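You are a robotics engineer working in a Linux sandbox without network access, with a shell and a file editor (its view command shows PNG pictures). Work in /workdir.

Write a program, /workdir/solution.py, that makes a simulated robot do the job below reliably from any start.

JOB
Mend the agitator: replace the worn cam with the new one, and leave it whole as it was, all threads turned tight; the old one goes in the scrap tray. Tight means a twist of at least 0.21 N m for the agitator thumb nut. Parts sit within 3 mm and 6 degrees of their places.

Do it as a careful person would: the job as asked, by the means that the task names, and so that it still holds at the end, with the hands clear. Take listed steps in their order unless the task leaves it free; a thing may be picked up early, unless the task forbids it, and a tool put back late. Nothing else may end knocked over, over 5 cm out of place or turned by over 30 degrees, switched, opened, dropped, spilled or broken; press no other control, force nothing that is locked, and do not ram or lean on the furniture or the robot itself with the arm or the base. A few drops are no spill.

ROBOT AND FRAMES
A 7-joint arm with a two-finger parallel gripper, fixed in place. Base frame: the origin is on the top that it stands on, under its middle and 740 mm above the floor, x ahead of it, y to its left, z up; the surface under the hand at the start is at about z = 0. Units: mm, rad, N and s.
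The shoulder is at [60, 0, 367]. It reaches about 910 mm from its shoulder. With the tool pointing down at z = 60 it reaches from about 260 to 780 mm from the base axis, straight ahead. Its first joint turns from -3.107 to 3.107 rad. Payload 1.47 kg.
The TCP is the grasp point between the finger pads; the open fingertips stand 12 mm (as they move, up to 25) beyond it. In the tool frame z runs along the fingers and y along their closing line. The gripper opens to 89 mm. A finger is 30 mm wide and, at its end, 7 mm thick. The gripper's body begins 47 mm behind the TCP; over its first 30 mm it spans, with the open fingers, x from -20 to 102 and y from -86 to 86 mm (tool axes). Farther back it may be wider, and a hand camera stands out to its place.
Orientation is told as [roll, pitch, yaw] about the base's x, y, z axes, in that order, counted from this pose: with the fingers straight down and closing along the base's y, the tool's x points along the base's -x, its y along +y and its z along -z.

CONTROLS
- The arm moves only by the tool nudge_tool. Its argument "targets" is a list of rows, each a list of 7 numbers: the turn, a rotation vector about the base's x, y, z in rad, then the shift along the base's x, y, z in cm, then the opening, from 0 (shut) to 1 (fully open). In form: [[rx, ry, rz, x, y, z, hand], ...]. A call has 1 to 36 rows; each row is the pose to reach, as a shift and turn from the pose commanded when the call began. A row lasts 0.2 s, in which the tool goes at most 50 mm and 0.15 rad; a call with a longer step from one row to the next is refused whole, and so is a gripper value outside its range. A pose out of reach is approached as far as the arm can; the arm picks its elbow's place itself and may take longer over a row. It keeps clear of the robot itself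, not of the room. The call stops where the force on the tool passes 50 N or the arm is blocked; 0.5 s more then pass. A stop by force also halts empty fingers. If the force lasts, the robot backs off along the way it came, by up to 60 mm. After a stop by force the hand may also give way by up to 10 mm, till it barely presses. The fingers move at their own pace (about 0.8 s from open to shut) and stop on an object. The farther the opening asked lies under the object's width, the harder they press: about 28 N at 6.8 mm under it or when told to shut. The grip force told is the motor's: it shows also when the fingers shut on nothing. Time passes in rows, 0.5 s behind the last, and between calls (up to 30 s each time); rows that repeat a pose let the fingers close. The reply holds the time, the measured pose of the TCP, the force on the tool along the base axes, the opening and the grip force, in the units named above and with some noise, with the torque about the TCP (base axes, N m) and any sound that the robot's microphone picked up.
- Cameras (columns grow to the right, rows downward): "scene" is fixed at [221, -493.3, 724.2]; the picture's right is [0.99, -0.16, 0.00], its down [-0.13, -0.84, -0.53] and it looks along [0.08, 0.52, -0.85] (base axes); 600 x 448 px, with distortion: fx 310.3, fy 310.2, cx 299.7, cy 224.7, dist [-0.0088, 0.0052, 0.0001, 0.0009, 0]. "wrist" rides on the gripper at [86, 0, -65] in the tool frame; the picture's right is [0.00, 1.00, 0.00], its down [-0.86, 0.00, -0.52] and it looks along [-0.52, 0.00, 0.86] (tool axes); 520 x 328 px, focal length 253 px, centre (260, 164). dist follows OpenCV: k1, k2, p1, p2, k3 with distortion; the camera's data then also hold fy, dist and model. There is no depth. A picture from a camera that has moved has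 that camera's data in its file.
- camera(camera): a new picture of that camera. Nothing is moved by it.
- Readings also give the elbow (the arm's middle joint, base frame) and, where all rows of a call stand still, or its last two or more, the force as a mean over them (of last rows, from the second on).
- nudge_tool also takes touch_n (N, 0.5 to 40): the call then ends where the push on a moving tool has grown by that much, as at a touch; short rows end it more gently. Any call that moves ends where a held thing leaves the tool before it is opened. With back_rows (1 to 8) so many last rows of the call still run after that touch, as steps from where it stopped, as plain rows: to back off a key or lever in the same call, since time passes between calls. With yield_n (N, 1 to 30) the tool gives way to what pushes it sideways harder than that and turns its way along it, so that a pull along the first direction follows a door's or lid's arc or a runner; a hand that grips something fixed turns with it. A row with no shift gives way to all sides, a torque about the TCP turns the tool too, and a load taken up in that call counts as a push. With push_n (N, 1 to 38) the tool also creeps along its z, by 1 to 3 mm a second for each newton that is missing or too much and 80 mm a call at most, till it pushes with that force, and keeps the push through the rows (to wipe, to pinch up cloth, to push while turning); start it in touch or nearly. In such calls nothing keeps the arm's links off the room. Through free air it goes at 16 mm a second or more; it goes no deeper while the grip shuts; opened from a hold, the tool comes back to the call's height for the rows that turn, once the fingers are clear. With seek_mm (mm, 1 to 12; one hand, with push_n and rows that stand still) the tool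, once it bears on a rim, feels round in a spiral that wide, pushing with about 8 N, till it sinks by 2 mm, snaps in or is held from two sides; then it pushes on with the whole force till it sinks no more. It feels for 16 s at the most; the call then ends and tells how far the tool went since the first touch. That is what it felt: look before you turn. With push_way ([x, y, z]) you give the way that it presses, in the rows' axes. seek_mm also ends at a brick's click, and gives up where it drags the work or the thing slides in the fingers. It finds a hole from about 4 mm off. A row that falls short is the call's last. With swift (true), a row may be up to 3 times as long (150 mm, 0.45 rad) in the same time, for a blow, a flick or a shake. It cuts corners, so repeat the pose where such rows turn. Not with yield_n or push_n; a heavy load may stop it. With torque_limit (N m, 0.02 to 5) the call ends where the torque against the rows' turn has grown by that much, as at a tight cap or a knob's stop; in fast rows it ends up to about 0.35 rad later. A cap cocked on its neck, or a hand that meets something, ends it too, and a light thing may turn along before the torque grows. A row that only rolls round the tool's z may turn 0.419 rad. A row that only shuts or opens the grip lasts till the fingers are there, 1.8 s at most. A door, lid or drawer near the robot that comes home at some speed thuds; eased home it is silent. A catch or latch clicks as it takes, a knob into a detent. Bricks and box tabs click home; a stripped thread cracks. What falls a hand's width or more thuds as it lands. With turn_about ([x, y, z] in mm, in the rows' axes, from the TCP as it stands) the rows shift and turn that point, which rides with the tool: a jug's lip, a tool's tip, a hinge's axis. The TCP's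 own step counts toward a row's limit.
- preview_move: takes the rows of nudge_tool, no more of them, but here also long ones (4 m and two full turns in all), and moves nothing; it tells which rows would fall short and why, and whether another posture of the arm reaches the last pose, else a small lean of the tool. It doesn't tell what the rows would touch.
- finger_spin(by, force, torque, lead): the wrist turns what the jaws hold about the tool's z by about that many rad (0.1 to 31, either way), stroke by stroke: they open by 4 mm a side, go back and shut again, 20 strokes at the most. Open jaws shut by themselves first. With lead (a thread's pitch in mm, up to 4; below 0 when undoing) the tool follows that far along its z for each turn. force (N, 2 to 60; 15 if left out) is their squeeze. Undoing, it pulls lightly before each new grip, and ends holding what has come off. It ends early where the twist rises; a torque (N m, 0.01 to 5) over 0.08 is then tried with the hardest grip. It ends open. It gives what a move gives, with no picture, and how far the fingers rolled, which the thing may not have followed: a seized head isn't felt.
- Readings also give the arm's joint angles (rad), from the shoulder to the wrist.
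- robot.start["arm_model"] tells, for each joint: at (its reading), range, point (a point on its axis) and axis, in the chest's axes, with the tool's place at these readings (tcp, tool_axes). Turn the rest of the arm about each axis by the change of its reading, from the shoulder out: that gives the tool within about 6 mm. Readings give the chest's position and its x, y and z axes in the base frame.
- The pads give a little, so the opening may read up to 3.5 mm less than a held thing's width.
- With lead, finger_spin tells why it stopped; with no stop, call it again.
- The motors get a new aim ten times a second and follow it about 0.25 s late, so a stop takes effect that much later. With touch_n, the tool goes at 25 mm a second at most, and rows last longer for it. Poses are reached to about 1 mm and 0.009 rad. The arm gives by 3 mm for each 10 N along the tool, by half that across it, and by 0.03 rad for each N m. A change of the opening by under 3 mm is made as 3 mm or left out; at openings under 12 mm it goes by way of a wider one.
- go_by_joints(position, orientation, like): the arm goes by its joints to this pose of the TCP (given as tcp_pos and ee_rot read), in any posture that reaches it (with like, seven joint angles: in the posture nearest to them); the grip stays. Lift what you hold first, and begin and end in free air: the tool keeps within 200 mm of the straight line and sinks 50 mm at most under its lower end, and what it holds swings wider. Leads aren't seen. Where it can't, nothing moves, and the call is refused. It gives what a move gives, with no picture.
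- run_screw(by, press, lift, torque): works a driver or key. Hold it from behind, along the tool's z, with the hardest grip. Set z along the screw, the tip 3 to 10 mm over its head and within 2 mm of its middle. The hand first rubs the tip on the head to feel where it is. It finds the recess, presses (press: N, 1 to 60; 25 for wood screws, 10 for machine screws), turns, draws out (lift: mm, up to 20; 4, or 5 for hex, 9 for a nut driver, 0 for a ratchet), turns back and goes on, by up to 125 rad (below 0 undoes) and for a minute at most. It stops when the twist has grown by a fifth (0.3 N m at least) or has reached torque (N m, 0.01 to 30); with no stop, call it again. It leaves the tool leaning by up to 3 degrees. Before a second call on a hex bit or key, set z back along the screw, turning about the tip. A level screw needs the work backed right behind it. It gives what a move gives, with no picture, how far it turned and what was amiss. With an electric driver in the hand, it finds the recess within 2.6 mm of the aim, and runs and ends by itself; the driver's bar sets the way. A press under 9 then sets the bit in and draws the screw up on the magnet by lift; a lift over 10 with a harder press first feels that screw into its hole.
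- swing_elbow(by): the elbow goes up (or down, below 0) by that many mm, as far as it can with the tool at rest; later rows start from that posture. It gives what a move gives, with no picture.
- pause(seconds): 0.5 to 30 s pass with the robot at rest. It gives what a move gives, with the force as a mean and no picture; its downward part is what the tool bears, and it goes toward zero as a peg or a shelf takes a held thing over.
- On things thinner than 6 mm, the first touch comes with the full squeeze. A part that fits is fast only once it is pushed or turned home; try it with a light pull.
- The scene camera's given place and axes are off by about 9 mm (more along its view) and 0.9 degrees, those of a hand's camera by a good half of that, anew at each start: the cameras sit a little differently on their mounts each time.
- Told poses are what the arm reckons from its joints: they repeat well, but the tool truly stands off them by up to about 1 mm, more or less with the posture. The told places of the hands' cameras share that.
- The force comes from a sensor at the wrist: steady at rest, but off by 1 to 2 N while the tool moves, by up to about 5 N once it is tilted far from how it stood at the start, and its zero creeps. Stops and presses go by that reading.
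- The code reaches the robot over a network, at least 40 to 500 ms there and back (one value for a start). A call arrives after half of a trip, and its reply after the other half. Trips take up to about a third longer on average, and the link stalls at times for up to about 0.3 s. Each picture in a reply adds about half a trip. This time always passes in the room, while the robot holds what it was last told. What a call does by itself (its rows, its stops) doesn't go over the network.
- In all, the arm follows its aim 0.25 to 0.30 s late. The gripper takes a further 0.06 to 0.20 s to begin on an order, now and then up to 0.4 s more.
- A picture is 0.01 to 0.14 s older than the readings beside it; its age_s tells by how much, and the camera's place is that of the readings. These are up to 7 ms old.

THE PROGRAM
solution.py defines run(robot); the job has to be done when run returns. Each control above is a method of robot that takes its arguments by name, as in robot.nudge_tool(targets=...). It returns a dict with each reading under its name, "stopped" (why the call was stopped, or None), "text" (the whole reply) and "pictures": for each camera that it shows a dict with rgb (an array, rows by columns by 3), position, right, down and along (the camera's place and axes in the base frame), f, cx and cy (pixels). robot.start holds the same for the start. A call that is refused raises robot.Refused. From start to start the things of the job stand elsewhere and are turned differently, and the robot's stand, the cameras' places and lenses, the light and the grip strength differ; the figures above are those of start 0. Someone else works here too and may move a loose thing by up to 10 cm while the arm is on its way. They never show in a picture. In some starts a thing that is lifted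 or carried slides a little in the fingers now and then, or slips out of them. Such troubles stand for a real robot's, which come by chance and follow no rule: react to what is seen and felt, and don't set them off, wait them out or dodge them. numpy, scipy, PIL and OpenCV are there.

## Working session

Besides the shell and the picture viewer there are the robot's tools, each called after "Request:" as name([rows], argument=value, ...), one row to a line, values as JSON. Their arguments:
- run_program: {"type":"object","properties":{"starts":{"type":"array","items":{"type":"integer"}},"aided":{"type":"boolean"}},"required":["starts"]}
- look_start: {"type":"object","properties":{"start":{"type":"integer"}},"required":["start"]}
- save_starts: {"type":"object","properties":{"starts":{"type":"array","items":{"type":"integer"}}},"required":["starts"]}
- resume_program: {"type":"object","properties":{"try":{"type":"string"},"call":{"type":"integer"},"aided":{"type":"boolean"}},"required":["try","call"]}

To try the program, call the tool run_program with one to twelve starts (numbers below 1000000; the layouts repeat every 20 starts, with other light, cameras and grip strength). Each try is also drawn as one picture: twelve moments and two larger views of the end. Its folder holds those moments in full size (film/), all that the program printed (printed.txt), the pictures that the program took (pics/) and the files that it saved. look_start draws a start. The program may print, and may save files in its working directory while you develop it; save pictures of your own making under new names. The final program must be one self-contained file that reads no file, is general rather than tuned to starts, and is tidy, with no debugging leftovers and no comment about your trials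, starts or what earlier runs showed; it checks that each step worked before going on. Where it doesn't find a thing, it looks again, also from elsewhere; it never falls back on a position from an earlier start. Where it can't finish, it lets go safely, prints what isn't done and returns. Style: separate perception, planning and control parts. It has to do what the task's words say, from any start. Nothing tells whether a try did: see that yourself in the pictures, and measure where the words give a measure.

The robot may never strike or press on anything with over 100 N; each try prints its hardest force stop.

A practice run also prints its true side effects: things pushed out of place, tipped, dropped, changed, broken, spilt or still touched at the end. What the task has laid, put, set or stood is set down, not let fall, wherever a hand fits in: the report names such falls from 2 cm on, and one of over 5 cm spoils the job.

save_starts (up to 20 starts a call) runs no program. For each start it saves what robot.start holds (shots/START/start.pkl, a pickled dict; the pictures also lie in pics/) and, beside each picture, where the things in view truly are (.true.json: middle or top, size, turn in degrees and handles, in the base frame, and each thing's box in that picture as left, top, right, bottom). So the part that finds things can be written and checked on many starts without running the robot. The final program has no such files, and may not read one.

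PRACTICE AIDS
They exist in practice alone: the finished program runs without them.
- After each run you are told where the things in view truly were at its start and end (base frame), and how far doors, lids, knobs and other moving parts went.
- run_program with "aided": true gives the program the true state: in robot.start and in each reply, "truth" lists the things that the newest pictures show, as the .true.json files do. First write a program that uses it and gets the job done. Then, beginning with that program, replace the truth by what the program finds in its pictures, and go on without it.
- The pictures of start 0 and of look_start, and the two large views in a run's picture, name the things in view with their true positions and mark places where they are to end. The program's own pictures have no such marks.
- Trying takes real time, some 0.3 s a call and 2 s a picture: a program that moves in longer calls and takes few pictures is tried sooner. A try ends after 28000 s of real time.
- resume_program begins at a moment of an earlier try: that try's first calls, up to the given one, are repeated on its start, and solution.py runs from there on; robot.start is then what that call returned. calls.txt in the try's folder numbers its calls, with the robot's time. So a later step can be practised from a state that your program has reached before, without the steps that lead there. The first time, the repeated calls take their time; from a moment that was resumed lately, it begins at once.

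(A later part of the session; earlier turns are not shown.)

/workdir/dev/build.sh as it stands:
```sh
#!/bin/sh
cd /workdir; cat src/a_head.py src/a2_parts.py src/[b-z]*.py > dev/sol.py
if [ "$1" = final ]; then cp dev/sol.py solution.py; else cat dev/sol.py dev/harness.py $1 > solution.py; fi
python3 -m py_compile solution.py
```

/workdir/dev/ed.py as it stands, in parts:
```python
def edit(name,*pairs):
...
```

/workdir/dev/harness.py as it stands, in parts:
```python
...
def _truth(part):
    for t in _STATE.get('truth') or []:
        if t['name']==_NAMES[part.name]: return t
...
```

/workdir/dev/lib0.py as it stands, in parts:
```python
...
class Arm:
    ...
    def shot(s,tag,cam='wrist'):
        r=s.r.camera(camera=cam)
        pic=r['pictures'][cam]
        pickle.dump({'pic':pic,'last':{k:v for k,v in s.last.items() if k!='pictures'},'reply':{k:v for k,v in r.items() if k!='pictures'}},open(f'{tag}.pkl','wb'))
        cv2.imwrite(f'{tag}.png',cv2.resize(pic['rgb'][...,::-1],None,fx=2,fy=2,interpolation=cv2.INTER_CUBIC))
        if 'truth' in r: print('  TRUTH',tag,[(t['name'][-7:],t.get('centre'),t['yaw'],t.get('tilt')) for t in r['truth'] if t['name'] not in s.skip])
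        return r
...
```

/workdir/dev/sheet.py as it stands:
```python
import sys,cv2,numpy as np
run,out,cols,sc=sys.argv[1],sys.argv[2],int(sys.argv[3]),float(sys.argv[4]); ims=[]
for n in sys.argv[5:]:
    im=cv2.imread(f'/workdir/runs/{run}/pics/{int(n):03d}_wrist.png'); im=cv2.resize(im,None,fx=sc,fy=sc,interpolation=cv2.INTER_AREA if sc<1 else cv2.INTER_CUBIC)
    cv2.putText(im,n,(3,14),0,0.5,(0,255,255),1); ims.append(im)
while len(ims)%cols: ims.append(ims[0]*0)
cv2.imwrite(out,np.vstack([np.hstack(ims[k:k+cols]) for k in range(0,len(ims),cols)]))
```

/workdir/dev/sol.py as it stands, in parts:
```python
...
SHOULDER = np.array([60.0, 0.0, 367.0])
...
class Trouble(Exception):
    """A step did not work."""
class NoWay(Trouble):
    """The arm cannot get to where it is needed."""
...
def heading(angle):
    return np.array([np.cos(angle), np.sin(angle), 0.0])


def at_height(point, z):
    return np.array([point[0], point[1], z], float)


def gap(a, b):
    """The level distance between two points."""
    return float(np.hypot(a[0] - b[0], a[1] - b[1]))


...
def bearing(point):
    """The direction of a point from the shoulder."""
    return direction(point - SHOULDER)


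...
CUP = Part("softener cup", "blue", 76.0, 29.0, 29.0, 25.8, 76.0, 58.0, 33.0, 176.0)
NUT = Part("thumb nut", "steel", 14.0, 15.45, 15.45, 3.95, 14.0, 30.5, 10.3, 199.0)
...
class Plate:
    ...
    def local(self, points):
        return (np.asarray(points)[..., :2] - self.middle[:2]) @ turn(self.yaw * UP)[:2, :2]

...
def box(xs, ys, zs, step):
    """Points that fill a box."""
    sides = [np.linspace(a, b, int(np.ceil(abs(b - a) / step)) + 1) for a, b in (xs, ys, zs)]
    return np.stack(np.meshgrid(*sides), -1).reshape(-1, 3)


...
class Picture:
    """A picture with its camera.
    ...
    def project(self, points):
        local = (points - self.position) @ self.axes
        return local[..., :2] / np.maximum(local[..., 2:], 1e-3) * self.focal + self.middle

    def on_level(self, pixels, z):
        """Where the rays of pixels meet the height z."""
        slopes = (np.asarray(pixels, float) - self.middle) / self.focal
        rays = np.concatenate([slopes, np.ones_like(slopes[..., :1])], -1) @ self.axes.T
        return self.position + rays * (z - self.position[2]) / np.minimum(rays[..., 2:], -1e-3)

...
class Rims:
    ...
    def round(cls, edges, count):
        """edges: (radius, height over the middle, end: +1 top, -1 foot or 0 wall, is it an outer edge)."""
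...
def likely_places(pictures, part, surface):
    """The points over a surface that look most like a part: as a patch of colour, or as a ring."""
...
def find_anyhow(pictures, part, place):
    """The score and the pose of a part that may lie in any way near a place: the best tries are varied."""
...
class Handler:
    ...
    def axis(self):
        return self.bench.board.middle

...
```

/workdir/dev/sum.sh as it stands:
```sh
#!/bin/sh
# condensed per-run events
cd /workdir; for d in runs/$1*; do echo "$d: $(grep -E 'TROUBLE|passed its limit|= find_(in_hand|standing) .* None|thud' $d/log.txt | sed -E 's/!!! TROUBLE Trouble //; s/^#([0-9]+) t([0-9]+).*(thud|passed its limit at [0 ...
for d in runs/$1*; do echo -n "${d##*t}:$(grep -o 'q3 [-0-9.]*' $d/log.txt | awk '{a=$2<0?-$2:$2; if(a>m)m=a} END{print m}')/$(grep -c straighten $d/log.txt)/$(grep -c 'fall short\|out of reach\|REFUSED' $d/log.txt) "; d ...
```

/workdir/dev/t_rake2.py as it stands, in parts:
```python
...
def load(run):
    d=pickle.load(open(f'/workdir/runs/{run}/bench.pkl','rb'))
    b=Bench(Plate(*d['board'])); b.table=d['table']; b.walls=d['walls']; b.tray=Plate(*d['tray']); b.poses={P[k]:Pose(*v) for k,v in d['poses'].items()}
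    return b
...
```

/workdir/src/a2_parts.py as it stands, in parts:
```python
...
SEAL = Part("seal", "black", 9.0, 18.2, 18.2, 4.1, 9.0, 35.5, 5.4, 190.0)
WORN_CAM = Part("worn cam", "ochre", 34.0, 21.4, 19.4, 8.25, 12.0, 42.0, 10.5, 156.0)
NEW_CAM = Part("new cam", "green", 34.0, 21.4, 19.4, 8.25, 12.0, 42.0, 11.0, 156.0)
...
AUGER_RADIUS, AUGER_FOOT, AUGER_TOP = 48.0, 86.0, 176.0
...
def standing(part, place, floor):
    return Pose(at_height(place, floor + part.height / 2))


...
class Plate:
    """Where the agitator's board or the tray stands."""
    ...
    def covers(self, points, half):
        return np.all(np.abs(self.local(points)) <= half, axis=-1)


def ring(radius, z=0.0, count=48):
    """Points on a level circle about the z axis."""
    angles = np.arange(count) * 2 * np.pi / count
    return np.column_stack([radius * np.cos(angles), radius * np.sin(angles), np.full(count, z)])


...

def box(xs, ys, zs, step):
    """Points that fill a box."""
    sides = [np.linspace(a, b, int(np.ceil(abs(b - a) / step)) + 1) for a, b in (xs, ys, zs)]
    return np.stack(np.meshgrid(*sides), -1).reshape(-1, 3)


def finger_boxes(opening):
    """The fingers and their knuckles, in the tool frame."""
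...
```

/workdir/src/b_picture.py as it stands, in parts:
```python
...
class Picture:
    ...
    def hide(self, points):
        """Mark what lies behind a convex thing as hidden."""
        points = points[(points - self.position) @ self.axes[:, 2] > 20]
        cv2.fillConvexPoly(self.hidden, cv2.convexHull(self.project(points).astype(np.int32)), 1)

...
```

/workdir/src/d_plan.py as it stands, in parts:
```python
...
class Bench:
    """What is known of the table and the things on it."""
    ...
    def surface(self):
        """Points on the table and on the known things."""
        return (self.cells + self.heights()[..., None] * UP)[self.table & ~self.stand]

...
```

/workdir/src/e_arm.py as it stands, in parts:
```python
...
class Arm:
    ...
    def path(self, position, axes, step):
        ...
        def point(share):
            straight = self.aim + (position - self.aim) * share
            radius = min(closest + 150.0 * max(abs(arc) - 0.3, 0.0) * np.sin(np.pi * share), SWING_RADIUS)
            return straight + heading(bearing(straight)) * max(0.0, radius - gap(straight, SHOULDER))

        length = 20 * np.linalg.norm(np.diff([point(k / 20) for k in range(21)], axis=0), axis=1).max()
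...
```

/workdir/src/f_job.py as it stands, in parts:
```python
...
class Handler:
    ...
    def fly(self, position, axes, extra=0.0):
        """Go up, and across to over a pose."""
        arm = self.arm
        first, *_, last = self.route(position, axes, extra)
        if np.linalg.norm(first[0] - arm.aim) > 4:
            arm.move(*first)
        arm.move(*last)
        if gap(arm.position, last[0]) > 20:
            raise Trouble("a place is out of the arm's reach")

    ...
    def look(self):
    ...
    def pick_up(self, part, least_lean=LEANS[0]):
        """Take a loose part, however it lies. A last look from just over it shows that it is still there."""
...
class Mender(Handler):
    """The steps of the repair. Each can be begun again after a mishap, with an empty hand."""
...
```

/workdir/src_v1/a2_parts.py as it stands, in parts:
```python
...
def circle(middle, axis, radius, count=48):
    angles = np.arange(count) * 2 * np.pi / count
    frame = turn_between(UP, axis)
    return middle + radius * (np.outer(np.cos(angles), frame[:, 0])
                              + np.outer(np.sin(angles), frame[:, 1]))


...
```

View /workdir/pics/mis.png

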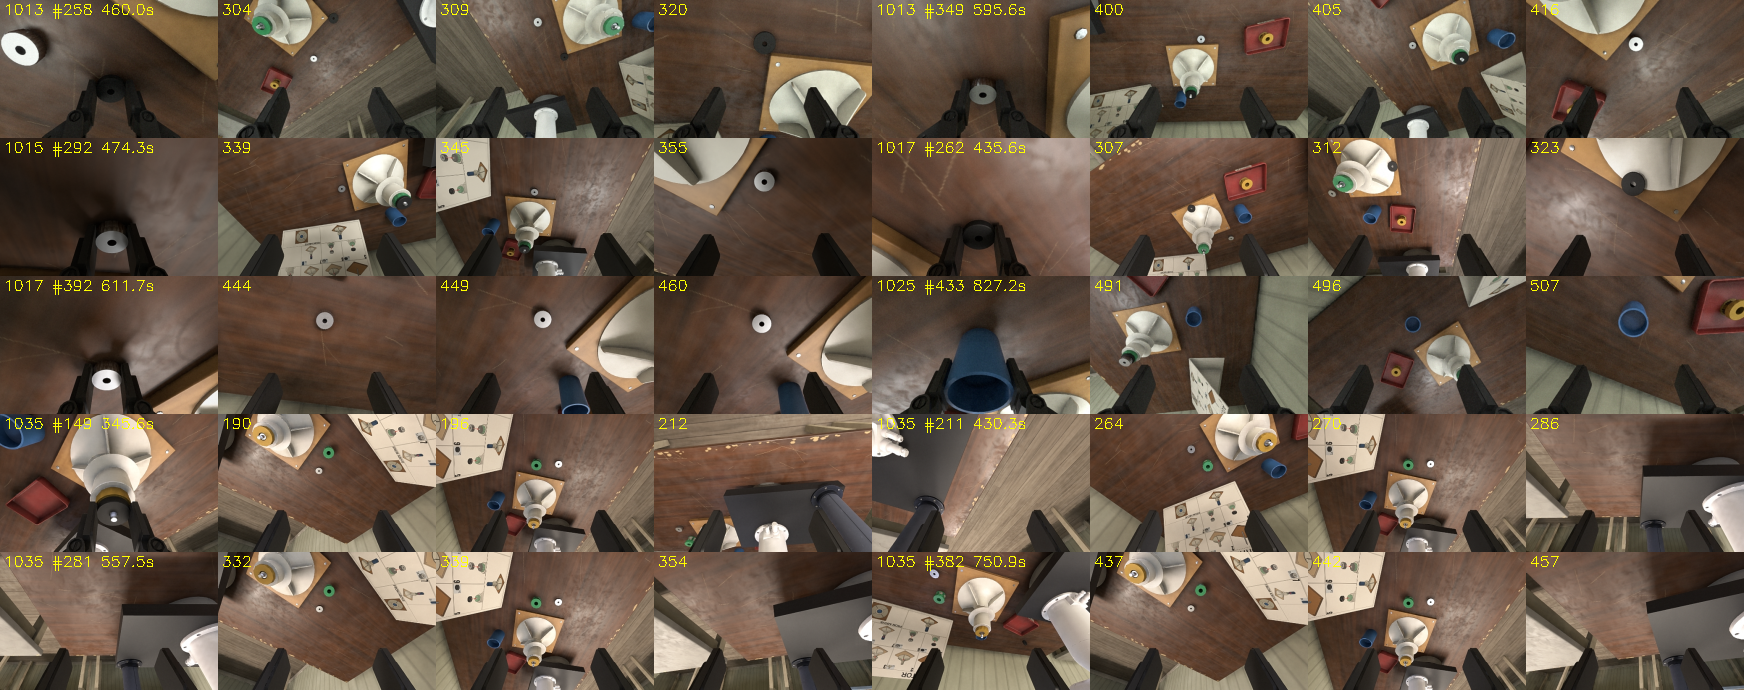

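```bash
cd /workdir && N=$(ls runs/047_start1035/pics | grep wrist.png | sed 's/_.*//' | sort -n | sed 's/^0*//' | awk '$1>=190 && $1<=640' | tr '\n' ' '); echo $N | wc -w; python3 dev/sheet.py 047_start1035 pics/s1035.png 8 0.42 $N; sed -n '195,212p;270,282p;372,383p' runs/047_start1035/calls.txt | awk '{printf "%s %s %s; ",$1,$2,substr($4,1,5)}'
```

```text
60
195 417.3 previ; 196 417.9 previ; 197 418.5 previ; 198 419.1 previ; 199 419.7 previ; 200 420.3 previ; 201 421.0 previ; 202 421.7 previ; 203 422.4 previ; 204 422.9 previ; 205 423.5 previ; 206 424.2 previ; 207 424.8 previ; 208 425.4 previ; 209 426.1 previ; 210 426.8 previ; 211 430.3 pause; 212 431.6 nudge; 270 535.5 nudge; 271 535.8 camer; 272 536.8 previ; 273 538.1 nudge; 274 541.6 nudge; 275 543.2 nudge; 276 544.3 nudge; 277 544.7 camer; 278 548.7 nudge; 279 551.8 nudge; 280 553.9 go_by; 281 557.5 pause; 282 558.8 nudge; 372 725.4 nudge; 373 726.6 nudge; 374 727.0 camer; 375 728.0 previ; 376 732.4 nudge; 377 733.6 nudge; 378 734.8 nudge; 379 735.1 camer; 380 745.2 nudge; 381 747.0 go_by; 382 750.9 pause; 383 752.2 nudge; 
```

View /workdir/pics/s1035.png

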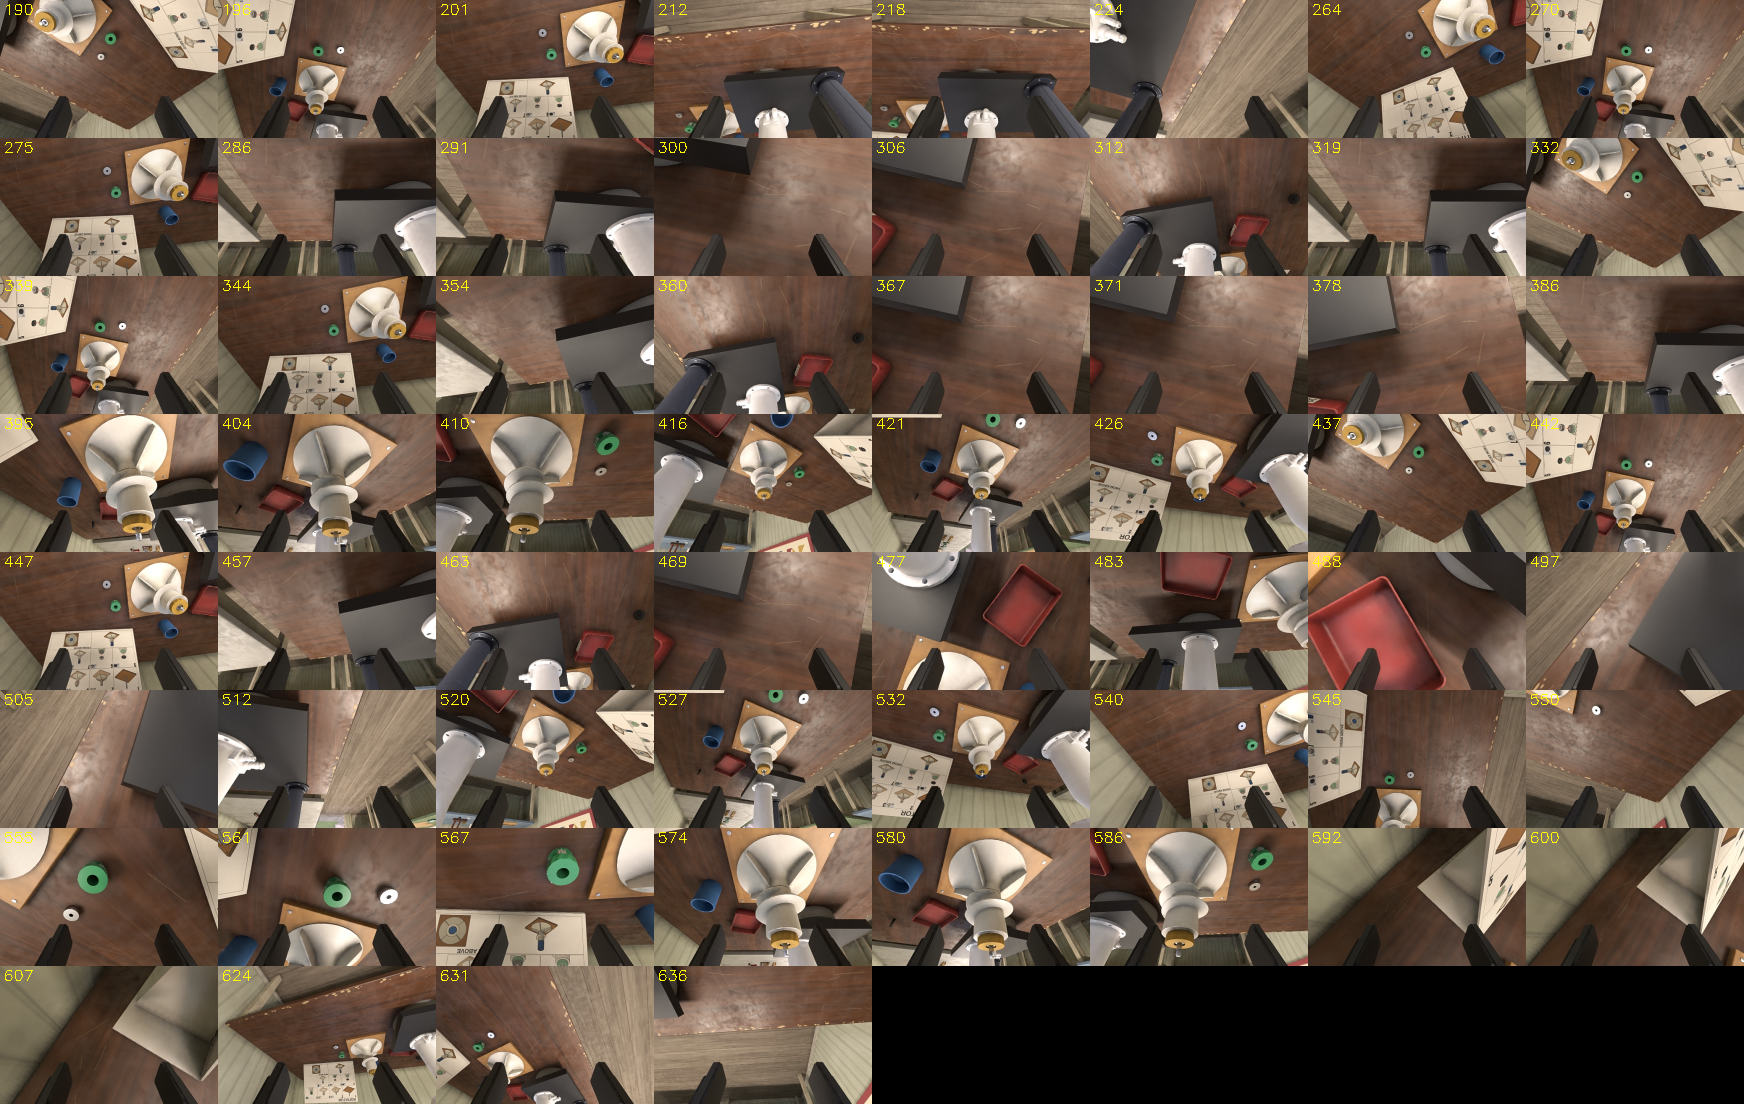

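```bash
cd /workdir && cat src/b_picture.py; sed -n '/^def likely_places/,$p' src/c_find.py
```

```text
# ======================================================================================
# Perception: pictures
# ======================================================================================

# Hue range (degrees), saturation range and value range of each colour.
COLOURS = {
    "blue": ((190, 240), (0.36, 1.0), (0.06, 2.0)),
    "green": ((110, 175), (0.18, 1.0), (0.08, 2.0)),
    "ochre": ((31, 60), (0.55, 1.0), (0.15, 2.0)),
    "red": ((-25, 9), (0.45, 1.0), (0.12, 2.0)),
    "board": ((20, 50), (0.33, 0.85), (0.33, 2.0)),
    "black": ((-180, 180), (0.0, 0.30), (0.0, 0.40)),
    "steel": ((-180, 180), (0.0, 0.36), (0.12, 2.0)),
    "white": ((-180, 180), (0.0, 0.28), (0.36, 2.0)),
}


class Picture:
    """A picture with its camera.

    mount corrects the told camera by a turn and a shift in its own axes, gains balance its
    white, hidden marks the pixels that the hand covers, and auger is where that stands, if known.
    """

    def __init__(self, shot, mount=(0.0,) * 6, gains=(1.0,) * 3, auger=None):
        self.shot, self.auger = shot, auger
        self.height, self.width = shot["rgb"].shape[:2]
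        self.focal = np.array([shot["f"], shot.get("fy", shot["f"])])
        self.middle = np.array([shot["cx"], shot["cy"]]) - 0.5
        self.hidden = np.zeros((self.height, self.width), np.uint8)
        self.remount(np.asarray(mount))
        self.rebalance(gains)

    def rebalance(self, gains):
        rgb = (np.asarray(self.shot["rgb"]) / 255.0 * gains).astype(np.float32)
        self.smooth = cv2.GaussianBlur(rgb, (0, 0), 0.6)
        self.hsv = cv2.cvtColor(cv2.GaussianBlur(rgb, (0, 0), 1.0), cv2.COLOR_RGB2HSV)
        self.masks = {}

    @cached_property
    def grain(self):
        """The doubled direction of the colour gradient, as long as 1 at a clear edge."""
        across, down = (cv2.Sobel(self.smooth, -1, *order, scale=1 / 8) for order in ((1, 0), (0, 1)))
        uu, vv, uv = (cv2.GaussianBlur((a * b).sum(axis=2), (0, 0), 0.7)
                      for a, b in ((across, across), (down, down), (across, down)))
        noise = max(4 * float(np.median(uu + vv)), 1.5e-4)
        return np.stack([uu - vv, 2 * uv], -1) / (uu + vv + noise)[..., None]

    def remount(self, mount):
        told = np.array([self.shot["right"], self.shot["down"], self.shot["along"]], float).T
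        self.axes = told @ turn(mount[:3])
        self.position = np.array(self.shot["position"], float) + told @ mount[3:]

    def project(self, points):
        local = (points - self.position) @ self.axes
        return local[..., :2] / np.maximum(local[..., 2:], 1e-3) * self.focal + self.middle

    def on_level(self, pixels, z):
        """Where the rays of pixels meet the height z."""
        slopes = (np.asarray(pixels, float) - self.middle) / self.focal
        rays = np.concatenate([slopes, np.ones_like(slopes[..., :1])], -1) @ self.axes.T
        return self.position + rays * (z - self.position[2]) / np.minimum(rays[..., 2:], -1e-3)

    def shows(self, pixels, margin=1.0):
        u, v = pixels[..., 0], pixels[..., 1]
        return ((u >= margin) & (u <= self.width - 1 - margin)
                & (v >= margin) & (v <= self.height - 1 - margin))

    def sees(self, points):
        pixels = self.project(points)
        seen = self.shows(pixels) & (sample(self.hidden, pixels) < 0.5)
        return seen if self.auger is None else seen & ~behind_auger(self.auger, self.position, points)

    def hide(self, points):
        """Mark what lies behind a convex thing as hidden."""
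        points = points[(points - self.position) @ self.axes[:, 2] > 20]
        cv2.fillConvexPoly(self.hidden, cv2.convexHull(self.project(points).astype(np.int32)), 1)

    def mask(self, colour):
        """1 where the picture has a colour, else 0."""
        if colour not in self.masks:
            (hue0, hue1), (sat0, sat1), (val0, val1) = COLOURS[colour]
            hue, sat, val = np.moveaxis(self.hsv, -1, 0)
            self.masks[colour] = (((hue - hue0) % 360 <= hue1 - hue0) & (sat >= sat0) & (sat <= sat1)
                                  & (val >= val0) & (val <= val1)).astype(np.float32)
        return self.masks[colour]


def sample(image, pixels):
    """An image's values at an array of pixels."""
    flat = np.clip(pixels, -10, 2000).astype(np.float32).reshape(-1, 2)
    rows = np.resize(flat, (len(flat) // 1000 + 1, 1000, 2))
    values = cv2.remap(image.astype(np.float32, copy=False), rows, None, cv2.INTER_LINEAR,
                       borderMode=cv2.BORDER_REPLICATE)
    return values.reshape(-1, *image.shape[2:])[:len(flat)].reshape(pixels.shape[:-1] + image.shape[2:])


def nearest_edges(picture, pixels, normals, reach):
    """The strongest edge within reach pixels along each normal: its pixels and its contrast."""
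    step = 0.25
    offsets = np.arange(-reach - 1.0, reach + 1.0 + step / 2, step)
    profiles = sample(picture.smooth, pixels[:, None] + offsets[:, None] * normals[:, None])
    slope = ndimage.gaussian_filter1d(profiles, 2.0, axis=1, order=1, mode="nearest") / step
    strength = np.linalg.norm(slope, axis=2)[:, 3:-3]
    peaks = (strength[:, 1:-1] >= strength[:, :-2]) & (strength[:, 1:-1] > strength[:, 2:])
    best = np.argmax(strength[:, 1:-1] * peaks, axis=1) + 1
    rows = np.arange(len(pixels))
    before, peak, after = (strength[rows, best + k] for k in (-1, 0, 1))
    shift = np.clip(0.5 * (before - after) / np.minimum(before - 2 * peak + after, -1e-9), -1, 1)
    edges = pixels + (offsets[best + 3] + shift * step)[:, None] * normals
    return edges, peak * (peaks.any(axis=1) & picture.shows(pixels, reach + 2))


def blobs(mask, least_area=12):
    """The pixels of each connected patch of a mask."""
    count, labels, stats, _ = cv2.connectedComponentsWithStats(mask.astype(np.uint8))
    return [np.argwhere(labels == k)[:, ::-1].astype(float)
            for k in range(1, count) if stats[k, cv2.CC_STAT_AREA] >= least_area]


def likely_places(pictures, part, surface):
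    """The points over a surface that look most like a part: as a patch of colour, or as a ring."""
    places, costs = [], []
    for scores, rise in ((patch_scores, min(part.height, part.radius)), (standing_scores, part.height / 2)):
        middles = surface + rise * UP
        total, count = np.zeros(len(middles)), 0.5
        for picture in pictures:
            seen = picture.sees(middles)
            total[seen] += scores(picture, part, middles[seen])
            count = count + seen
        for cost, place in spread_out(middles, -total / count, 2 * part.radius, 4):
            places.append(place)
            costs.append(cost if cost < -0.08 else np.inf)
    return [place for _, place in spread_out(np.array(places), costs, part.radius, 8)]


def pose_scores(pictures, part, middles, axes):
    """How well each of many poses of a part fits the pictures, by its rims and its colour; 1 at best."""
    top = part.height / 2
    skin = np.vstack([ring((part.radius + part.hole) / 2, top, 16)]
                     + [ring(part.radius - 2, top - part.band * share, 16) for share in (0.2, 0.8)])
    points = middles[:, None] + skin @ np.swapaxes(turn_between(UP, axes), 1, 2)
    rims = Rims.of(part, axes, 32, (0.25, 0.5, 0.75))
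    return np.mean([colour_share(picture, part.colour, points) * (0.25 + 0.75 * rim_scores(picture, rims, middles))
                    for picture in pictures], axis=0)


def find_anyhow(pictures, part, place):
    """The score and the pose of a part that may lie in any way near a place: the best tries are varied."""
    pictures = [picture for picture in pictures if picture.sees(place)]
    if not pictures:
        return 0.0, Pose(place)
    random, reach = np.random.default_rng(0), np.array([20.0, 20.0, 15.0]) + part.height / 5
    poses = np.c_[random.uniform(-reach, reach, (3000, 3)), random.normal(size=(3000, 3))]
    for spread in (5.0, 4.0, 3.0, 2.0, 1.5, 1.0, 0.7, 0.5, 0.3):
        poses = np.c_[np.clip(poses[:, :3], -reach, reach), unit(poses[:, 3:])]
        best = poses[np.argsort(-pose_scores(pictures, part, place + poses[:, :3], poses[:, 3:]))[:40]]
        varied = np.repeat(best, 15, axis=0) + random.normal(size=(600, 6)) * spread * np.repeat([1, 0.07], 3)
        varied[::4, 3:] *= -1
        varied[::5, :3] += varied[::5, 3:] * random.normal(size=(120, 1)) * part.height / 3
        poses = np.vstack([best, varied])
    pose = fit_pose(pictures, part, Pose(place + best[0, :3], best[0, 3:]), 1.0, 1.0, 0.05)
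    return pose_scores(pictures, part, pose.middle[None], pose.axis[None])[0], pose


def is_look_alike(pictures, part, pose, score):
    """Whether the seal fits better where the nut seems to be, or the nut where the seal seems to be."""
    if not part.flat:
        return False
    rival_score, rival = find_anyhow(pictures, SEAL if part is NUT else NUT, pose.middle)
    return rival_score > score and np.linalg.norm(rival.middle - pose.middle) < 9.5


def dog_turn(picture, pose):
    """The direction of a cam's four dogs, within a quarter turn; they are duller than its body."""
    angles = direction(picture.position - pose.middle) + np.radians(np.arange(-44.5, 45))
    spokes = np.array([heading(angle) for angle in angles])
    points = np.array([pose.middle + 18.0 * spokes + rise * UP for rise in (-10, -8, -6, -4)])
    dullness = -sample(picture.hsv[..., 1], picture.project(points)).mean(axis=0)
    return float(np.angle(np.sum(dullness * np.exp(4j * angles))) / 4)
```

```bash
cd /workdir && dev/build.sh
```

```text
(no output)
```

Request:
run_program(starts=[1035,1020], aided=true)

```text
start 1035: the program ran to its end; ended at 2257 s after 1111 calls; force stops 0; side effects: ag cup on the floor; picture: runs/048_start1035/film.png
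truly, at the start (base frame, mm): agitator base middle [168.0, -260.0, 86.0], turned -90.0 degrees; agitator auger middle [168.0, -260.0, 131.0], turned -90.0 degrees; new cam middle [202.0, -431.0, 17.0], turned 176.0 degrees; softener cup middle [168.0, -260.0, 214.0], turned -90.0 degrees; scrap top [267.0, -7.0, 4.0], turned -109.0 degrees; leaflet middle [417.0, -586.0, 133.0], turned -98.0 degrees
truly, at the end (base frame, mm): agitator base middle [168.0, -260.0, 86.0], turned -90.0 degrees; agitator auger middle [168.0, -260.0, 131.0], turned -90.0 degrees; new cam middle [168.0, -260.0, 173.0], turned -91.0 degrees; agitator seal middle [168.0, -259.0, 195.0], turned 107.0 degrees; agitator thumb nut middle [168.0, -260.0, 206.0], turned 37.0 degrees; worn cam middle [285.0, 1.0, 21.0], turned -57.0 degrees; scrap top [267.0, -7.0, 4.0], turned -109.0 degrees; scrap tray middle [267.0, -7.0, 15.0], turned -109.0 degrees
Stopped: the softener cup was not found. Not done: press the softener cup home.

start 1020: the program ran to its end; ended at 883 s after 500 calls; force stops 0; side effects: none; picture: runs/048_start1020/film.png
truly, at the start (base frame, mm): agitator base middle [318.0, -160.0, 86.0], turned -90.0 degrees; agitator auger middle [318.0, -160.0, 131.0], turned -90.0 degrees; new cam middle [342.0, -390.0, 17.0], turned 63.0 degrees; softener cup middle [318.0, -160.0, 214.0], turned -90.0 degrees; scrap top [231.0, 85.0, 4.0], turned -97.0 degrees; leaflet middle [560.0, -480.0, 133.0], turned -100.0 degrees
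truly, at the end (base frame, mm): agitator base middle [318.0, -160.0, 86.0], turned -90.0 degrees; agitator auger middle [318.0, -160.0, 131.0], turned -90.0 degrees; softener cup middle [318.0, -160.0, 214.0], turned -89.0 degrees; worn cam middle [231.0, 81.0, 21.0], turned -44.0 degrees; scrap top [231.0, 85.0, 4.0], turned -97.0 degrees; scrap tray middle [231.0, 85.0, 15.0], turned -97.0 degrees
The agitator is mended.
```

```bash
cd /workdir; dev/sum.sh 048 | cut -c1-1500; grep REFUSED runs/048_start1035/log.txt | cut -c1-260; grep -B6 'slipped' runs/048_start1035/log.txt | cut -c1-200 | tail -24
```

```text
runs/048_start1020: a part slipped out of the fingers remove>park>set_down>lower>take_reply;a part slipped out of the fingers slide_on>hold_over_shaft;
runs/048_start1035:  = find_standing new cam None | TRUE [256.0, -446.0, 17.0] y175.0 t0;a part slipped out of the fingers slide_on>hold_over_shaft;#327 thud;a part slipped out of the fingers snap_cup>slide_on>hold_over_shaft;#605 thud;a part slipped out of the fingers slide_on>fetch>park>set_down;#606 thud;the softener cup was not found locate>search;the softener cup was not found locate>search;the softener cup was not found ;
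1020:2.171/5/0 1035:2.211/18/14 
#713 REFUSED preview_move locate>search>views_of>look_at>approach>can_reach the rows must be a list of 1 to 36 entries
#831 REFUSED preview_move locate>search>views_of>look_at>approach>can_reach the rows must be a list of 1 to 36 entries
#323 PIC 44 slide_on>fetch>pick_up>close_on>note_grip>look
   = find_standing seal [ 168.63 -521.29    5.16] ax[0. 0. 1.] | TRUE [168.0, -520.0, 5.0] y-114.0 t0 err [ 0.63 -1.29  0.16] 0.0s sc0.73
   = fit_pose seal [ 168.33 -520.97    5.14] ax[-0.  0.  1.] | TRUE [168.0, -520.0, 5.0] y-114.0 t0 err [ 0.33 -0.97  0.14] 0.0s 
#324 t635.5 slide_on>fetch>pick_up>draw_up>rise>move p[168.6, -520.1, 48.8] y1.772 F[0.1, -0.1, 0.2] Mz-0.01 w34.9/27.9 q3 -0.3 q7 -0.265 
#325 t637.8 slide_on>hold_over_shaft>travel>fly>move p[168.9, -520.4, 255.5] y1.772 F[-0.3, 0.2, 0.0] Mz-0.01 w34.9/28.1 q3 -0.476 q7 -0.112 
#326 t640.2 slide_on>hold_over_shaft>travel>fly>move p[166.9, -259.3, 257.1] y2.18 F[-0.1, 0.2, 0.3] Mz-0.01 w23.7/0.0 q3 -0.297 q7 -0.047 STOP in row 7: the held thing left the tool; the commanded po
!!! TROUBLE Trouble a part slipped out of the fingers slide_on>hold_over_shaft>travel>fly>move>take_reply
--
#539 t1089.7 snap_cup>slide_on>fetch>pick_up>close_on>note_grip>look>bob p[357.6, -206.3, 64.5] y2.536 F[-0.4, -0.2, 0.7] Mz-0.02 w56.8/27.8 q3 0.316 q7 0.342 
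#540 PIC 68 snap_cup>slide_on>fetch>pick_up>close_on>note_grip>look
   = find_standing softener cup [ 358.05 -206.29   37.98] ax[0. 0. 1.] | TRUE [358.0, -206.0, 38.0] y-53.0 t0 err [ 0.05 -0.29 -0.02] 0.0s sc0.77
   = fit_pose softener cup [ 357.92 -206.25   37.88] ax[ 0. -0.  1.] | TRUE [358.0, -206.0, 38.0] y-53.0 t0 err [-0.08 -0.25 -0.12] 0.0s 
#541 t1091.9 snap_cup>slide_on>fetch>pick_up>draw_up>rise>move p[357.6, -205.4, 84.3] y2.536 F[-0.2, -0.2, -0.2] Mz-0.02 w56.8/27.7 q3 0.4 q7 0.271 
#542 t1093.6 snap_cup>slide_on>hold_over_shaft>travel>fly>move p[357.5, -204.6, 213.2] y2.538 F[-0.3, -0.3, -0.1] Mz-0.02 w46.1/0.0 q3 0.539 q7 -0.115 STOP in row 4: the held thing left the tool; the 
!!! TROUBLE Trouble a part slipped out of the fingers snap_cup>slide_on>hold_over_shaft>travel>fly>move>take_reply
--
#600 t1197.7 snap_cup>slide_on>fetch>pick_up>draw_up>rise>move p[348.1, -296.1, 56.1] y-1.572 F[-0.3, -1.3, -0.2] Mz-0.01 w58.0/27.9 q3 0.185 q7 -0.813 
#601 PREVIEW snap_cup>slide_on>fetch>park>set_down>approach>can_reach every row is in reach
#602 t1202.7 slide_on>fetch>park>set_down>approach>travel>fly>move p[348.0, -296.2, 310.3] y-1.572 F[-0.7, -0.9, -0.3] Mz0.01 w58.0/27.8 q3 0.215 q7 -2.018 
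#603 t1208.9 slide_on>fetch>park>set_down>approach>travel>fly>move p[209.1, -404.1, 310.0] y2.517 F[-0.1, 0.0, -0.2] Mz-0.02 w58.0/28.2 q3 -0.009 q7 -0.586 
#604 t1211.2 slide_on>fetch>park>set_down>approach>travel>fly>move p[164.6, -438.2, 310.4] y1.803 F[0.1, 0.9, 0.2] Mz0.0 w58.0/27.7 q3 -0.044 q7 -0.007 
#605 t1212.9 snap_cup>slide_on>fetch>park>set_down>approach>travel>move p[164.4, -439.4, 170.3] y1.805 F[0.0, 0.3, 1.2] Mz-0.01 w46.1/0.2 q3 -0.065 q7 -0.021 STOP in row 4: the held thing left the too
!!! TROUBLE Trouble a part slipped out of the fingers slide_on>fetch>park>set_down>approach>travel>move>take_reply
```

```bash
cd /workdir/dev && cat > t_stand.py <<'E'
from sol import *
import json,sys
def pic(run,n):
    d=json.load(open(f'/workdir/runs/{run}/pics/{n:03d}_wrist.json')); d['rgb']=cv2.imread(f'/workdir/runs/{run}/pics/{n:03d}_wrist.png')[...,::-1].copy(); return Picture(d)
if __name__=='__main__':
    ims=[]
    for n,px in ((212,(828-654,78)),(218,(1040-872,78)),(224,(1148-1090,95)),(312,(1135-1090,213-138)),(360,(700-654,352-276)),(512,(297-218,790-690))):
        p=pic('047_start1035',n); print(n,p.on_level(np.array(px)/.42,100).round())
        im=np.clip(p.shot['rgb'][...,::-1]*1.4,0,255).astype(np.uint8).copy()
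        for z,c in ((100,(0,255,0)),(60,(0,255,255))):
            for q in box((-140,140),(-133,219),(z,z),12):
                if abs(q[0])>139 or q[1]<-132 or q[1]>218: cv2.circle(im,tuple(int(v) for v in np.clip(p.project(q),-999,2000)),1,c,-1)
        ims.append(im)
    cv2.imwrite('../pics/stand.png',np.vstack([np.hstack(ims[:3]),np.hstack(ims[3:])]))
E
python3 t_stand.py
```

```text
212 [-112.  177.  100.]
218 [-134.  169.  100.]
224 [-108.  189.  100.]
312 [-88. 214. 100.]
360 [-75. 222. 100.]
512 [-99. 212. 100.]
```

View /workdir/pics/stand.png

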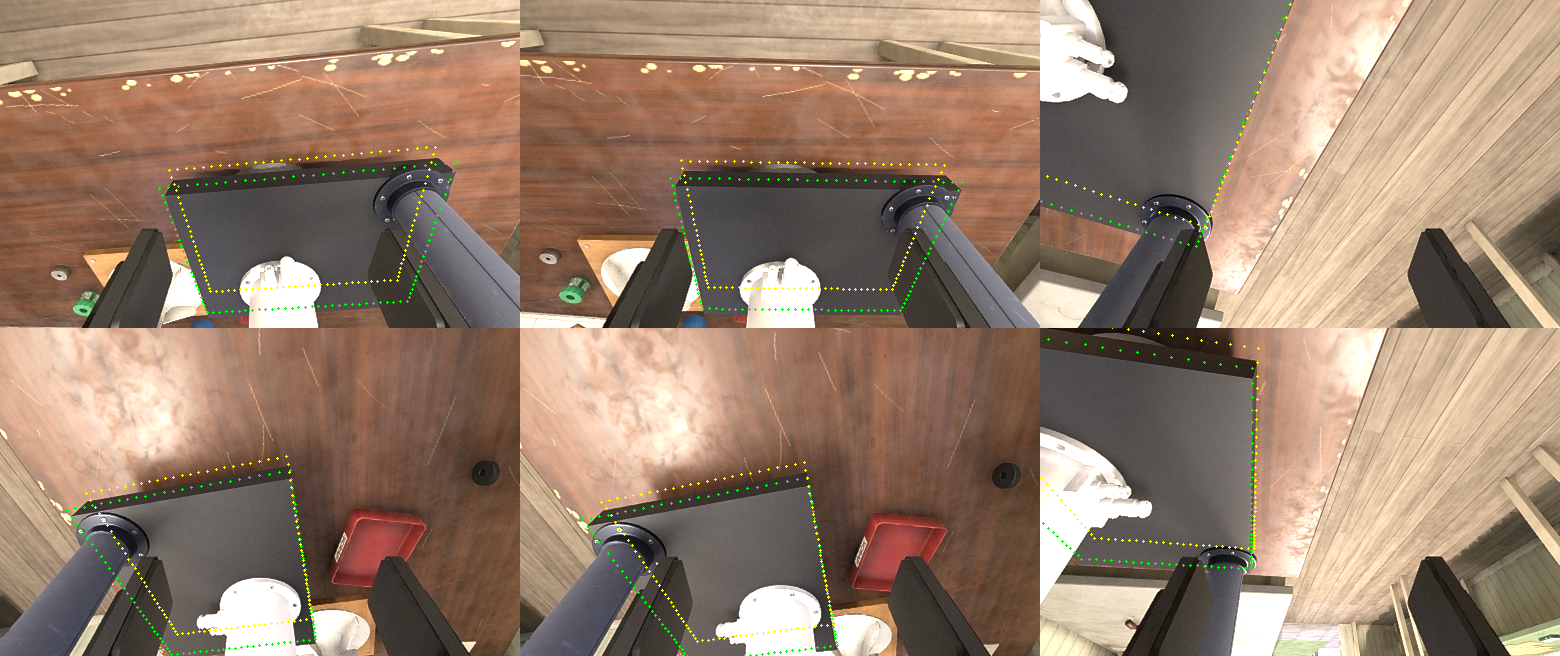

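```bash
cd /workdir && grep -n "\.sees(\|\.hidden\|behind_auger\|STAND_TOP\|\.stand\b" src/*.py | cut -c1-170; sed -n '/^def patch_scores/,/^def likely/p' src/c_find.py; sed -n '/^def standing_scores/,/^def find_standing/p' src/c_find.py; cat dev/ed.py
```

```text
src/a2_parts.py:95:def behind_auger(axis, eye, points, margin=0.0):
src/b_picture.py:30:        self.hidden = np.zeros((self.height, self.width), np.uint8)
src/b_picture.py:71:        seen = self.shows(pixels) & (sample(self.hidden, pixels) < 0.5)
src/b_picture.py:72:        return seen if self.auger is None else seen & ~behind_auger(self.auger, self.position, points)
src/b_picture.py:77:        cv2.fillConvexPoly(self.hidden, cv2.convexHull(self.project(points).astype(np.int32)), 1)
src/c_find.py:160:        seen = view.sees(cells)
src/c_find.py:260:            seen = picture.sees(middles)
src/c_find.py:282:    pictures = [picture for picture in pictures if picture.sees(place)]
src/d_plan.py:8:STAND_TOP = 100.0             # of the robot's own stand
src/d_plan.py:142:        self.stand = (np.abs(x) < 140) & (y > -133) & (y < 219)
src/d_plan.py:153:        table |= ndimage.binary_dilation(self.stand, iterations=12) & (self.cells[..., 0] > 0)
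src/d_plan.py:183:        heights = np.where(self.board.covers(self.cells, BOARD_HALF), BOARD_TOP, STAND_TOP * self.stand)
src/d_plan.py:194:        known = self.table | self.stand
src/d_plan.py:214:        return (self.cells + self.heights()[..., None] * UP)[self.table & ~self.stand]
src/d_plan.py:254:        heights = np.where(self.stand, STAND_TOP, np.maximum(self.heights(held), CUP.height))
src/d_plan.py:296:                    hidden = behind_auger(self.board.middle, position + axes @ CAMERA_IN_TOOL, place, 20.0)
def patch_scores(picture, part, middles):
    """How much a patch of a part's colour and size stands out on all sides, at each of many middles."""
    inner = middles[:, None] + ring(0.3 * min(part.radius, part.height), 0.0, 6)
    outer = middles[:, None] + ring(np.hypot(part.radius, part.height / 2) + 7.0, 0.0, 12)
    inside, outside = (np.log(sample(picture.smooth, picture.project(points)) + 0.03) for points in (inner, outer))
    contrast = np.linalg.norm(outside - inside.mean(axis=1, keepdims=True), axis=-1)
    return colour_share(picture, part.colour, inner) * np.minimum(np.percentile(contrast, 20, axis=1), 0.5)


def likely_places(pictures, part, surface):
def standing_scores(picture, part, middles):
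    """How much it looks as if a part stood at each of many middles, by its rims and its top's colour."""
    top = ring((part.radius + part.hole) / 2, part.height / 2, 12)
    colour = np.minimum(colour_share(picture, part.colour, middles[:, None] + top) / 0.6, 1)
    return rim_scores(picture, Rims.of(part, UP), middles) * (0.7 + 0.3 * colour)


def find_standing(picture, part, guess, reach):
def edit(name,*pairs):
    p='/workdir/src/'+name; s=open(p).read()
    for x in pairs:
        if len(x)==2:
            assert s.count(x[0])==1,(name,s.count(x[0]),x[0]); s=s.replace(*x)
        else:
            assert s.count(x[0])==1,(name,s.count(x[0]),x[0]); a=s.index(x[0]); b=s.index(x[1],a+1) if x[1] else len(s); s=s[:a]+x[2]+s[b:]
    open(p,'w').write(s)
```

```bash
cd /workdir/dev && cat > t_srch.py <<'E'
from t_rake2 import *
import json,time
b=load('048_start1035'); b.poses={NEW_CAM:standing(NEW_CAM,[202,-431],0),WORN_CAM:standing(WORN_CAM,b.board.middle,156)}
sh=pickle.load(open('/workdir/runs/048_start1035/shots.pkl','rb'))[-1]
def pic(n,run='047_start1035'):
    d=json.load(open(f'/workdir/runs/{run}/pics/{n:03d}_wrist.json')); d['rgb']=cv2.imread(f'/workdir/runs/{run}/pics/{n:03d}_wrist.png')[...,::-1].copy(); p=Picture(d,sh['mount'],sh['gains'],b.board.middle)
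    ax=np.array([d['right'],d['down'],d['along']]).T@np.array([[0,1,0],[-.856,0,-.517],[-.517,0,.856]]); pos=np.array(d['position'])-ax@[86,0,-65]
    for s in finger_boxes(89.): p.hide(pos+s@ax.T)
    return p
for ns in ((190,196,201),(264,270,275),(332,339,344),(416,421,426),(520,527,532),(540,545,550),(312,360)):
    v=[pic(n) for n in ns]; t=time.time(); pl=likely_places(v,SEAL,b.surface())
    print(ns,f'{time.time()-t:.1f}s',[(p.round().astype(int).tolist(),round(float(find_anyhow(v,SEAL,p)[0]),2)) for p in pl[:4]])
E
python3 t_srch.py
python3 - <<'E'
from ed import edit
edit('a2_parts.py',
('def behind_auger(','def box(','''def sight_lines(eye, points, heights):
    """Where the lines from points up to an eye pass some heights; NaN for a height under its point."""
    rises = np.where(heights > points[..., 2:], heights - points[..., 2:], np.nan)
    slopes = (eye - points)[..., :2] / (eye - points)[..., 2:]
    return points[..., None, :2] + rises[..., None] * slopes[..., None, :]


def out_of_sight(axis, eye, points, margin=0.0):
    """Which points the agitator's auger, or the robot's stand and posts, may hide from an eye over them."""
    past_auger = sight_lines(eye, points, np.linspace(AUGER_FOOT + 15, AUGER_TOP - 15, 3)) - axis[:2]
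    past_stand = sight_lines(eye, points, np.array([STAND_FOOT, STAND_TOP]))
    hidden = (np.any(np.linalg.norm(past_auger, axis=-1) < AUGER_RADIUS + margin, axis=-1)
              | STAND.covers(past_stand, STAND_HALF + margin).any(axis=-1))
    lines = (eye - points)[..., :2]
    for post, radius in POSTS:
        offsets = post - points[..., :2]
        shares = np.clip(np.sum(offsets * lines, axis=-1) / (np.sum(lines ** 2, axis=-1) + 1e-9), 0, 1)
        hidden |= np.linalg.norm(offsets - shares[..., None] * lines, axis=-1) < radius + margin
    return hidden


'''),
('''def ring(radius''','''# The plate that the robot stands on, and the places and radii of the mast and the arm's column on it.
STAND, STAND_HALF = Plate(np.array([0.0, 43.0, 0.0]), 0.0), np.array([139.0, 175.0])
STAND_FOOT, STAND_TOP = 65.0, 100.0
POSTS = ((np.array([-97.0, 176.0]), 42.0), (SHOULDER[:2], 65.0))


def ring(radius'''))
edit('b_picture.py',('behind_auger(','out_of_sight('))
edit('d_plan.py',('behind_auger(','out_of_sight('),
("STAND_TOP = 100.0             # of the robot's own stand\n",''),
('(np.abs(x) < 140) & (y > -133) & (y < 219)','STAND.covers(self.cells, STAND_HALF)'))
edit('e_arm.py',
('''            return straight + heading(bearing(straight)) * max(0.0, radius - gap(straight, SHOULDER))
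''','''            way = bearing(straight) if abs(arc) < 2.0 else bearing(self.aim) + arc * share
            return at_height(SHOULDER + heading(way) * max(radius, gap(straight, SHOULDER)), straight[2])
'''))
E
./build.sh; echo after; python3 t_srch.py
```

```text
(190, 196, 201) 1.8s [([108, -450, 4], 0.19), ([203, -430, 39], 0.24), ([-212, -5, 9], 0.39), ([123, 220, 9], 0.43)]
(264, 270, 275) 1.7s [([108, -450, 4], 0.31), ([203, -300, 43], 0.29), ([198, -430, 39], 0.24), ([123, 220, 9], 0.5)]
(332, 339, 344) 1.7s [([108, -450, 4], 0.18), ([203, -430, 39], 0.25), ([123, 220, 9], 0.47), ([123, 260, 9], 0.42)]
(416, 421, 426) 2.0s [([198, -300, 44], 0.27), ([-227, 340, 9], 0.56), ([23, 460, 9], 0.25), ([78, 460, 9], 0.35)]
(520, 527, 532) 2.1s [([198, -300, 44], 0.28), ([93, 450, 9], 0.24), ([98, 380, 9], 0.35), ([553, -455, 9], 0.39)]
(540, 545, 550) 1.3s [([108, -450, 4], 0.19), ([198, -435, 39], 0.38), ([203, -300, 43], 0.4), ([218, -450, 9], 0.44)]
(312, 360) 0.7s [([-212, 170, 9], 0.47), ([423, 115, 9], 0.72), ([-212, 130, 9], 0.5), ([118, -285, 38], 0.56)]
after
(190, 196, 201) 1.9s [([108, -450, 4], 0.19), ([203, -430, 39], 0.24), ([228, -205, 35], 0.28), ([628, 50, 9], 0.4)]
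(264, 270, 275) 1.8s [([108, -450, 4], 0.31), ([203, -300, 43], 0.29), ([198, -430, 39], 0.24), ([218, -215, 39], 0.31)]
(332, 339, 344) 1.7s [([108, -450, 4], 0.18), ([203, -430, 39], 0.25), ([228, -205, 35], 0.2), ([203, -300, 43], 0.33)]
(416, 421, 426) 1.8s [([198, -300, 44], 0.27), ([-237, -15, 9], 0.37), ([23, 460, 9], 0.25), ([78, 460, 9], 0.35)]
(520, 527, 532) 1.8s [([198, -300, 44], 0.28), ([-242, -15, 9], 0.35), ([93, 450, 9], 0.24), ([98, 380, 9], 0.35)]
(540, 545, 550) 1.4s [([108, -450, 4], 0.19), ([198, -435, 39], 0.38), ([203, -300, 43], 0.4), ([218, -450, 9], 0.44)]
(312, 360) 0.5s [([-212, 170, 9], 0.47), ([423, 115, 9], 0.72), ([308, -345, 9], 0.38), ([203, -5, 9], 0.19)]
```

```bash
cd /workdir/dev && python3 - <<'E'
from ed import edit
edit('f_job.py',('''raise Trouble("a place is out of the arm's reach")''','''raise NoWay("a place is out of the arm's reach")'''))
E
cat > mkres.py <<'E'
import sys,pickle,zlib,base64
run,body=sys.argv[1],open(sys.argv[2]).read()
d=pickle.load(open(f'/workdir/runs/{run}/bench.pkl','rb')); sh=pickle.load(open(f'/workdir/runs/{run}/shots.pkl','rb'))[-1]
d.update(mount=sh['mount'],gains=sh['gains'])
open('/workdir/dev/res.py','w').write(f'''
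import zlib as _z,base64 as _b
def _mk(robot):
    d=_pk.loads(_z.decompress(_b.b64decode({base64.b64encode(zlib.compress(pickle.dumps(d)))!r})))
    m=Mender(robot); m.mount,m.gains=d['mount'],d['gains']; m.bench=b=Bench(Plate(*d['board'])); b.table=d['table']; b.walls=d['walls']; b.tray=Plate(*d['tray'])
    k=np.argwhere(np.isinf(b.walls))[0]; b.to_brink=425-b.board.local(b.cells)[...,k[1]]*np.sign(b.walls[tuple(k)])
    return m
'''+body)
E
cat > body.py <<'E'
def _run(robot):
    m=_mk(robot); b=m.bench
    for p in (NEW_CAM,SEAL,NUT): b.poses[p]=standing(p,m.axis,p.seat)
    m.look(); m.lost[CUP]=np.array(_truth(CUP)['centre'])
    try: m.pick_up(CUP); print('picked')
    except Trouble as e: print('FAIL',e)
E
python3 mkres.py 048_start1020 body.py; ./build.sh dev/res.py; grep camera ../runs/046_start1020/calls.txt | sed -n '123p'
```

```text
953 1615.1 s camera
```

Request:
resume_program(try="046_start1020", call=953, aided=true)

```text
start 1020: the program ran to its end; ended at 1840 s after 119 calls; force stops 0; side effects: ag cup is still touched; picture: runs/049_start1020/film.png
truly, at the start (base frame, mm): agitator base middle [318.0, -160.0, 86.0], turned -90.0 degrees; agitator auger middle [318.0, -160.0, 131.0], turned -90.0 degrees; new cam middle [342.0, -390.0, 17.0], turned 63.0 degrees; softener cup middle [318.0, -160.0, 214.0], turned -90.0 degrees; scrap top [231.0, 85.0, 4.0], turned -97.0 degrees; leaflet middle [560.0, -480.0, 133.0], turned -100.0 degrees
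truly, at the end (base frame, mm): agitator base middle [317.0, -160.0, 86.0], turned -90.0 degrees; agitator auger middle [317.0, -160.0, 131.0], turned -90.0 degrees; new cam middle [318.0, -160.0, 173.0], turned 84.0 degrees; agitator seal middle [318.0, -160.0, 195.0], turned 125.0 degrees; softener cup middle [455.0, -320.0, 49.0], turned 180.0 degrees; worn cam middle [234.0, 99.0, 21.0], turned -43.0 degrees; scrap top [231.0, 85.0, 4.0], turned -97.0 degrees; leaflet middle [560.0, -480.0, 133.0], turned -100.0 degrees
picked
```

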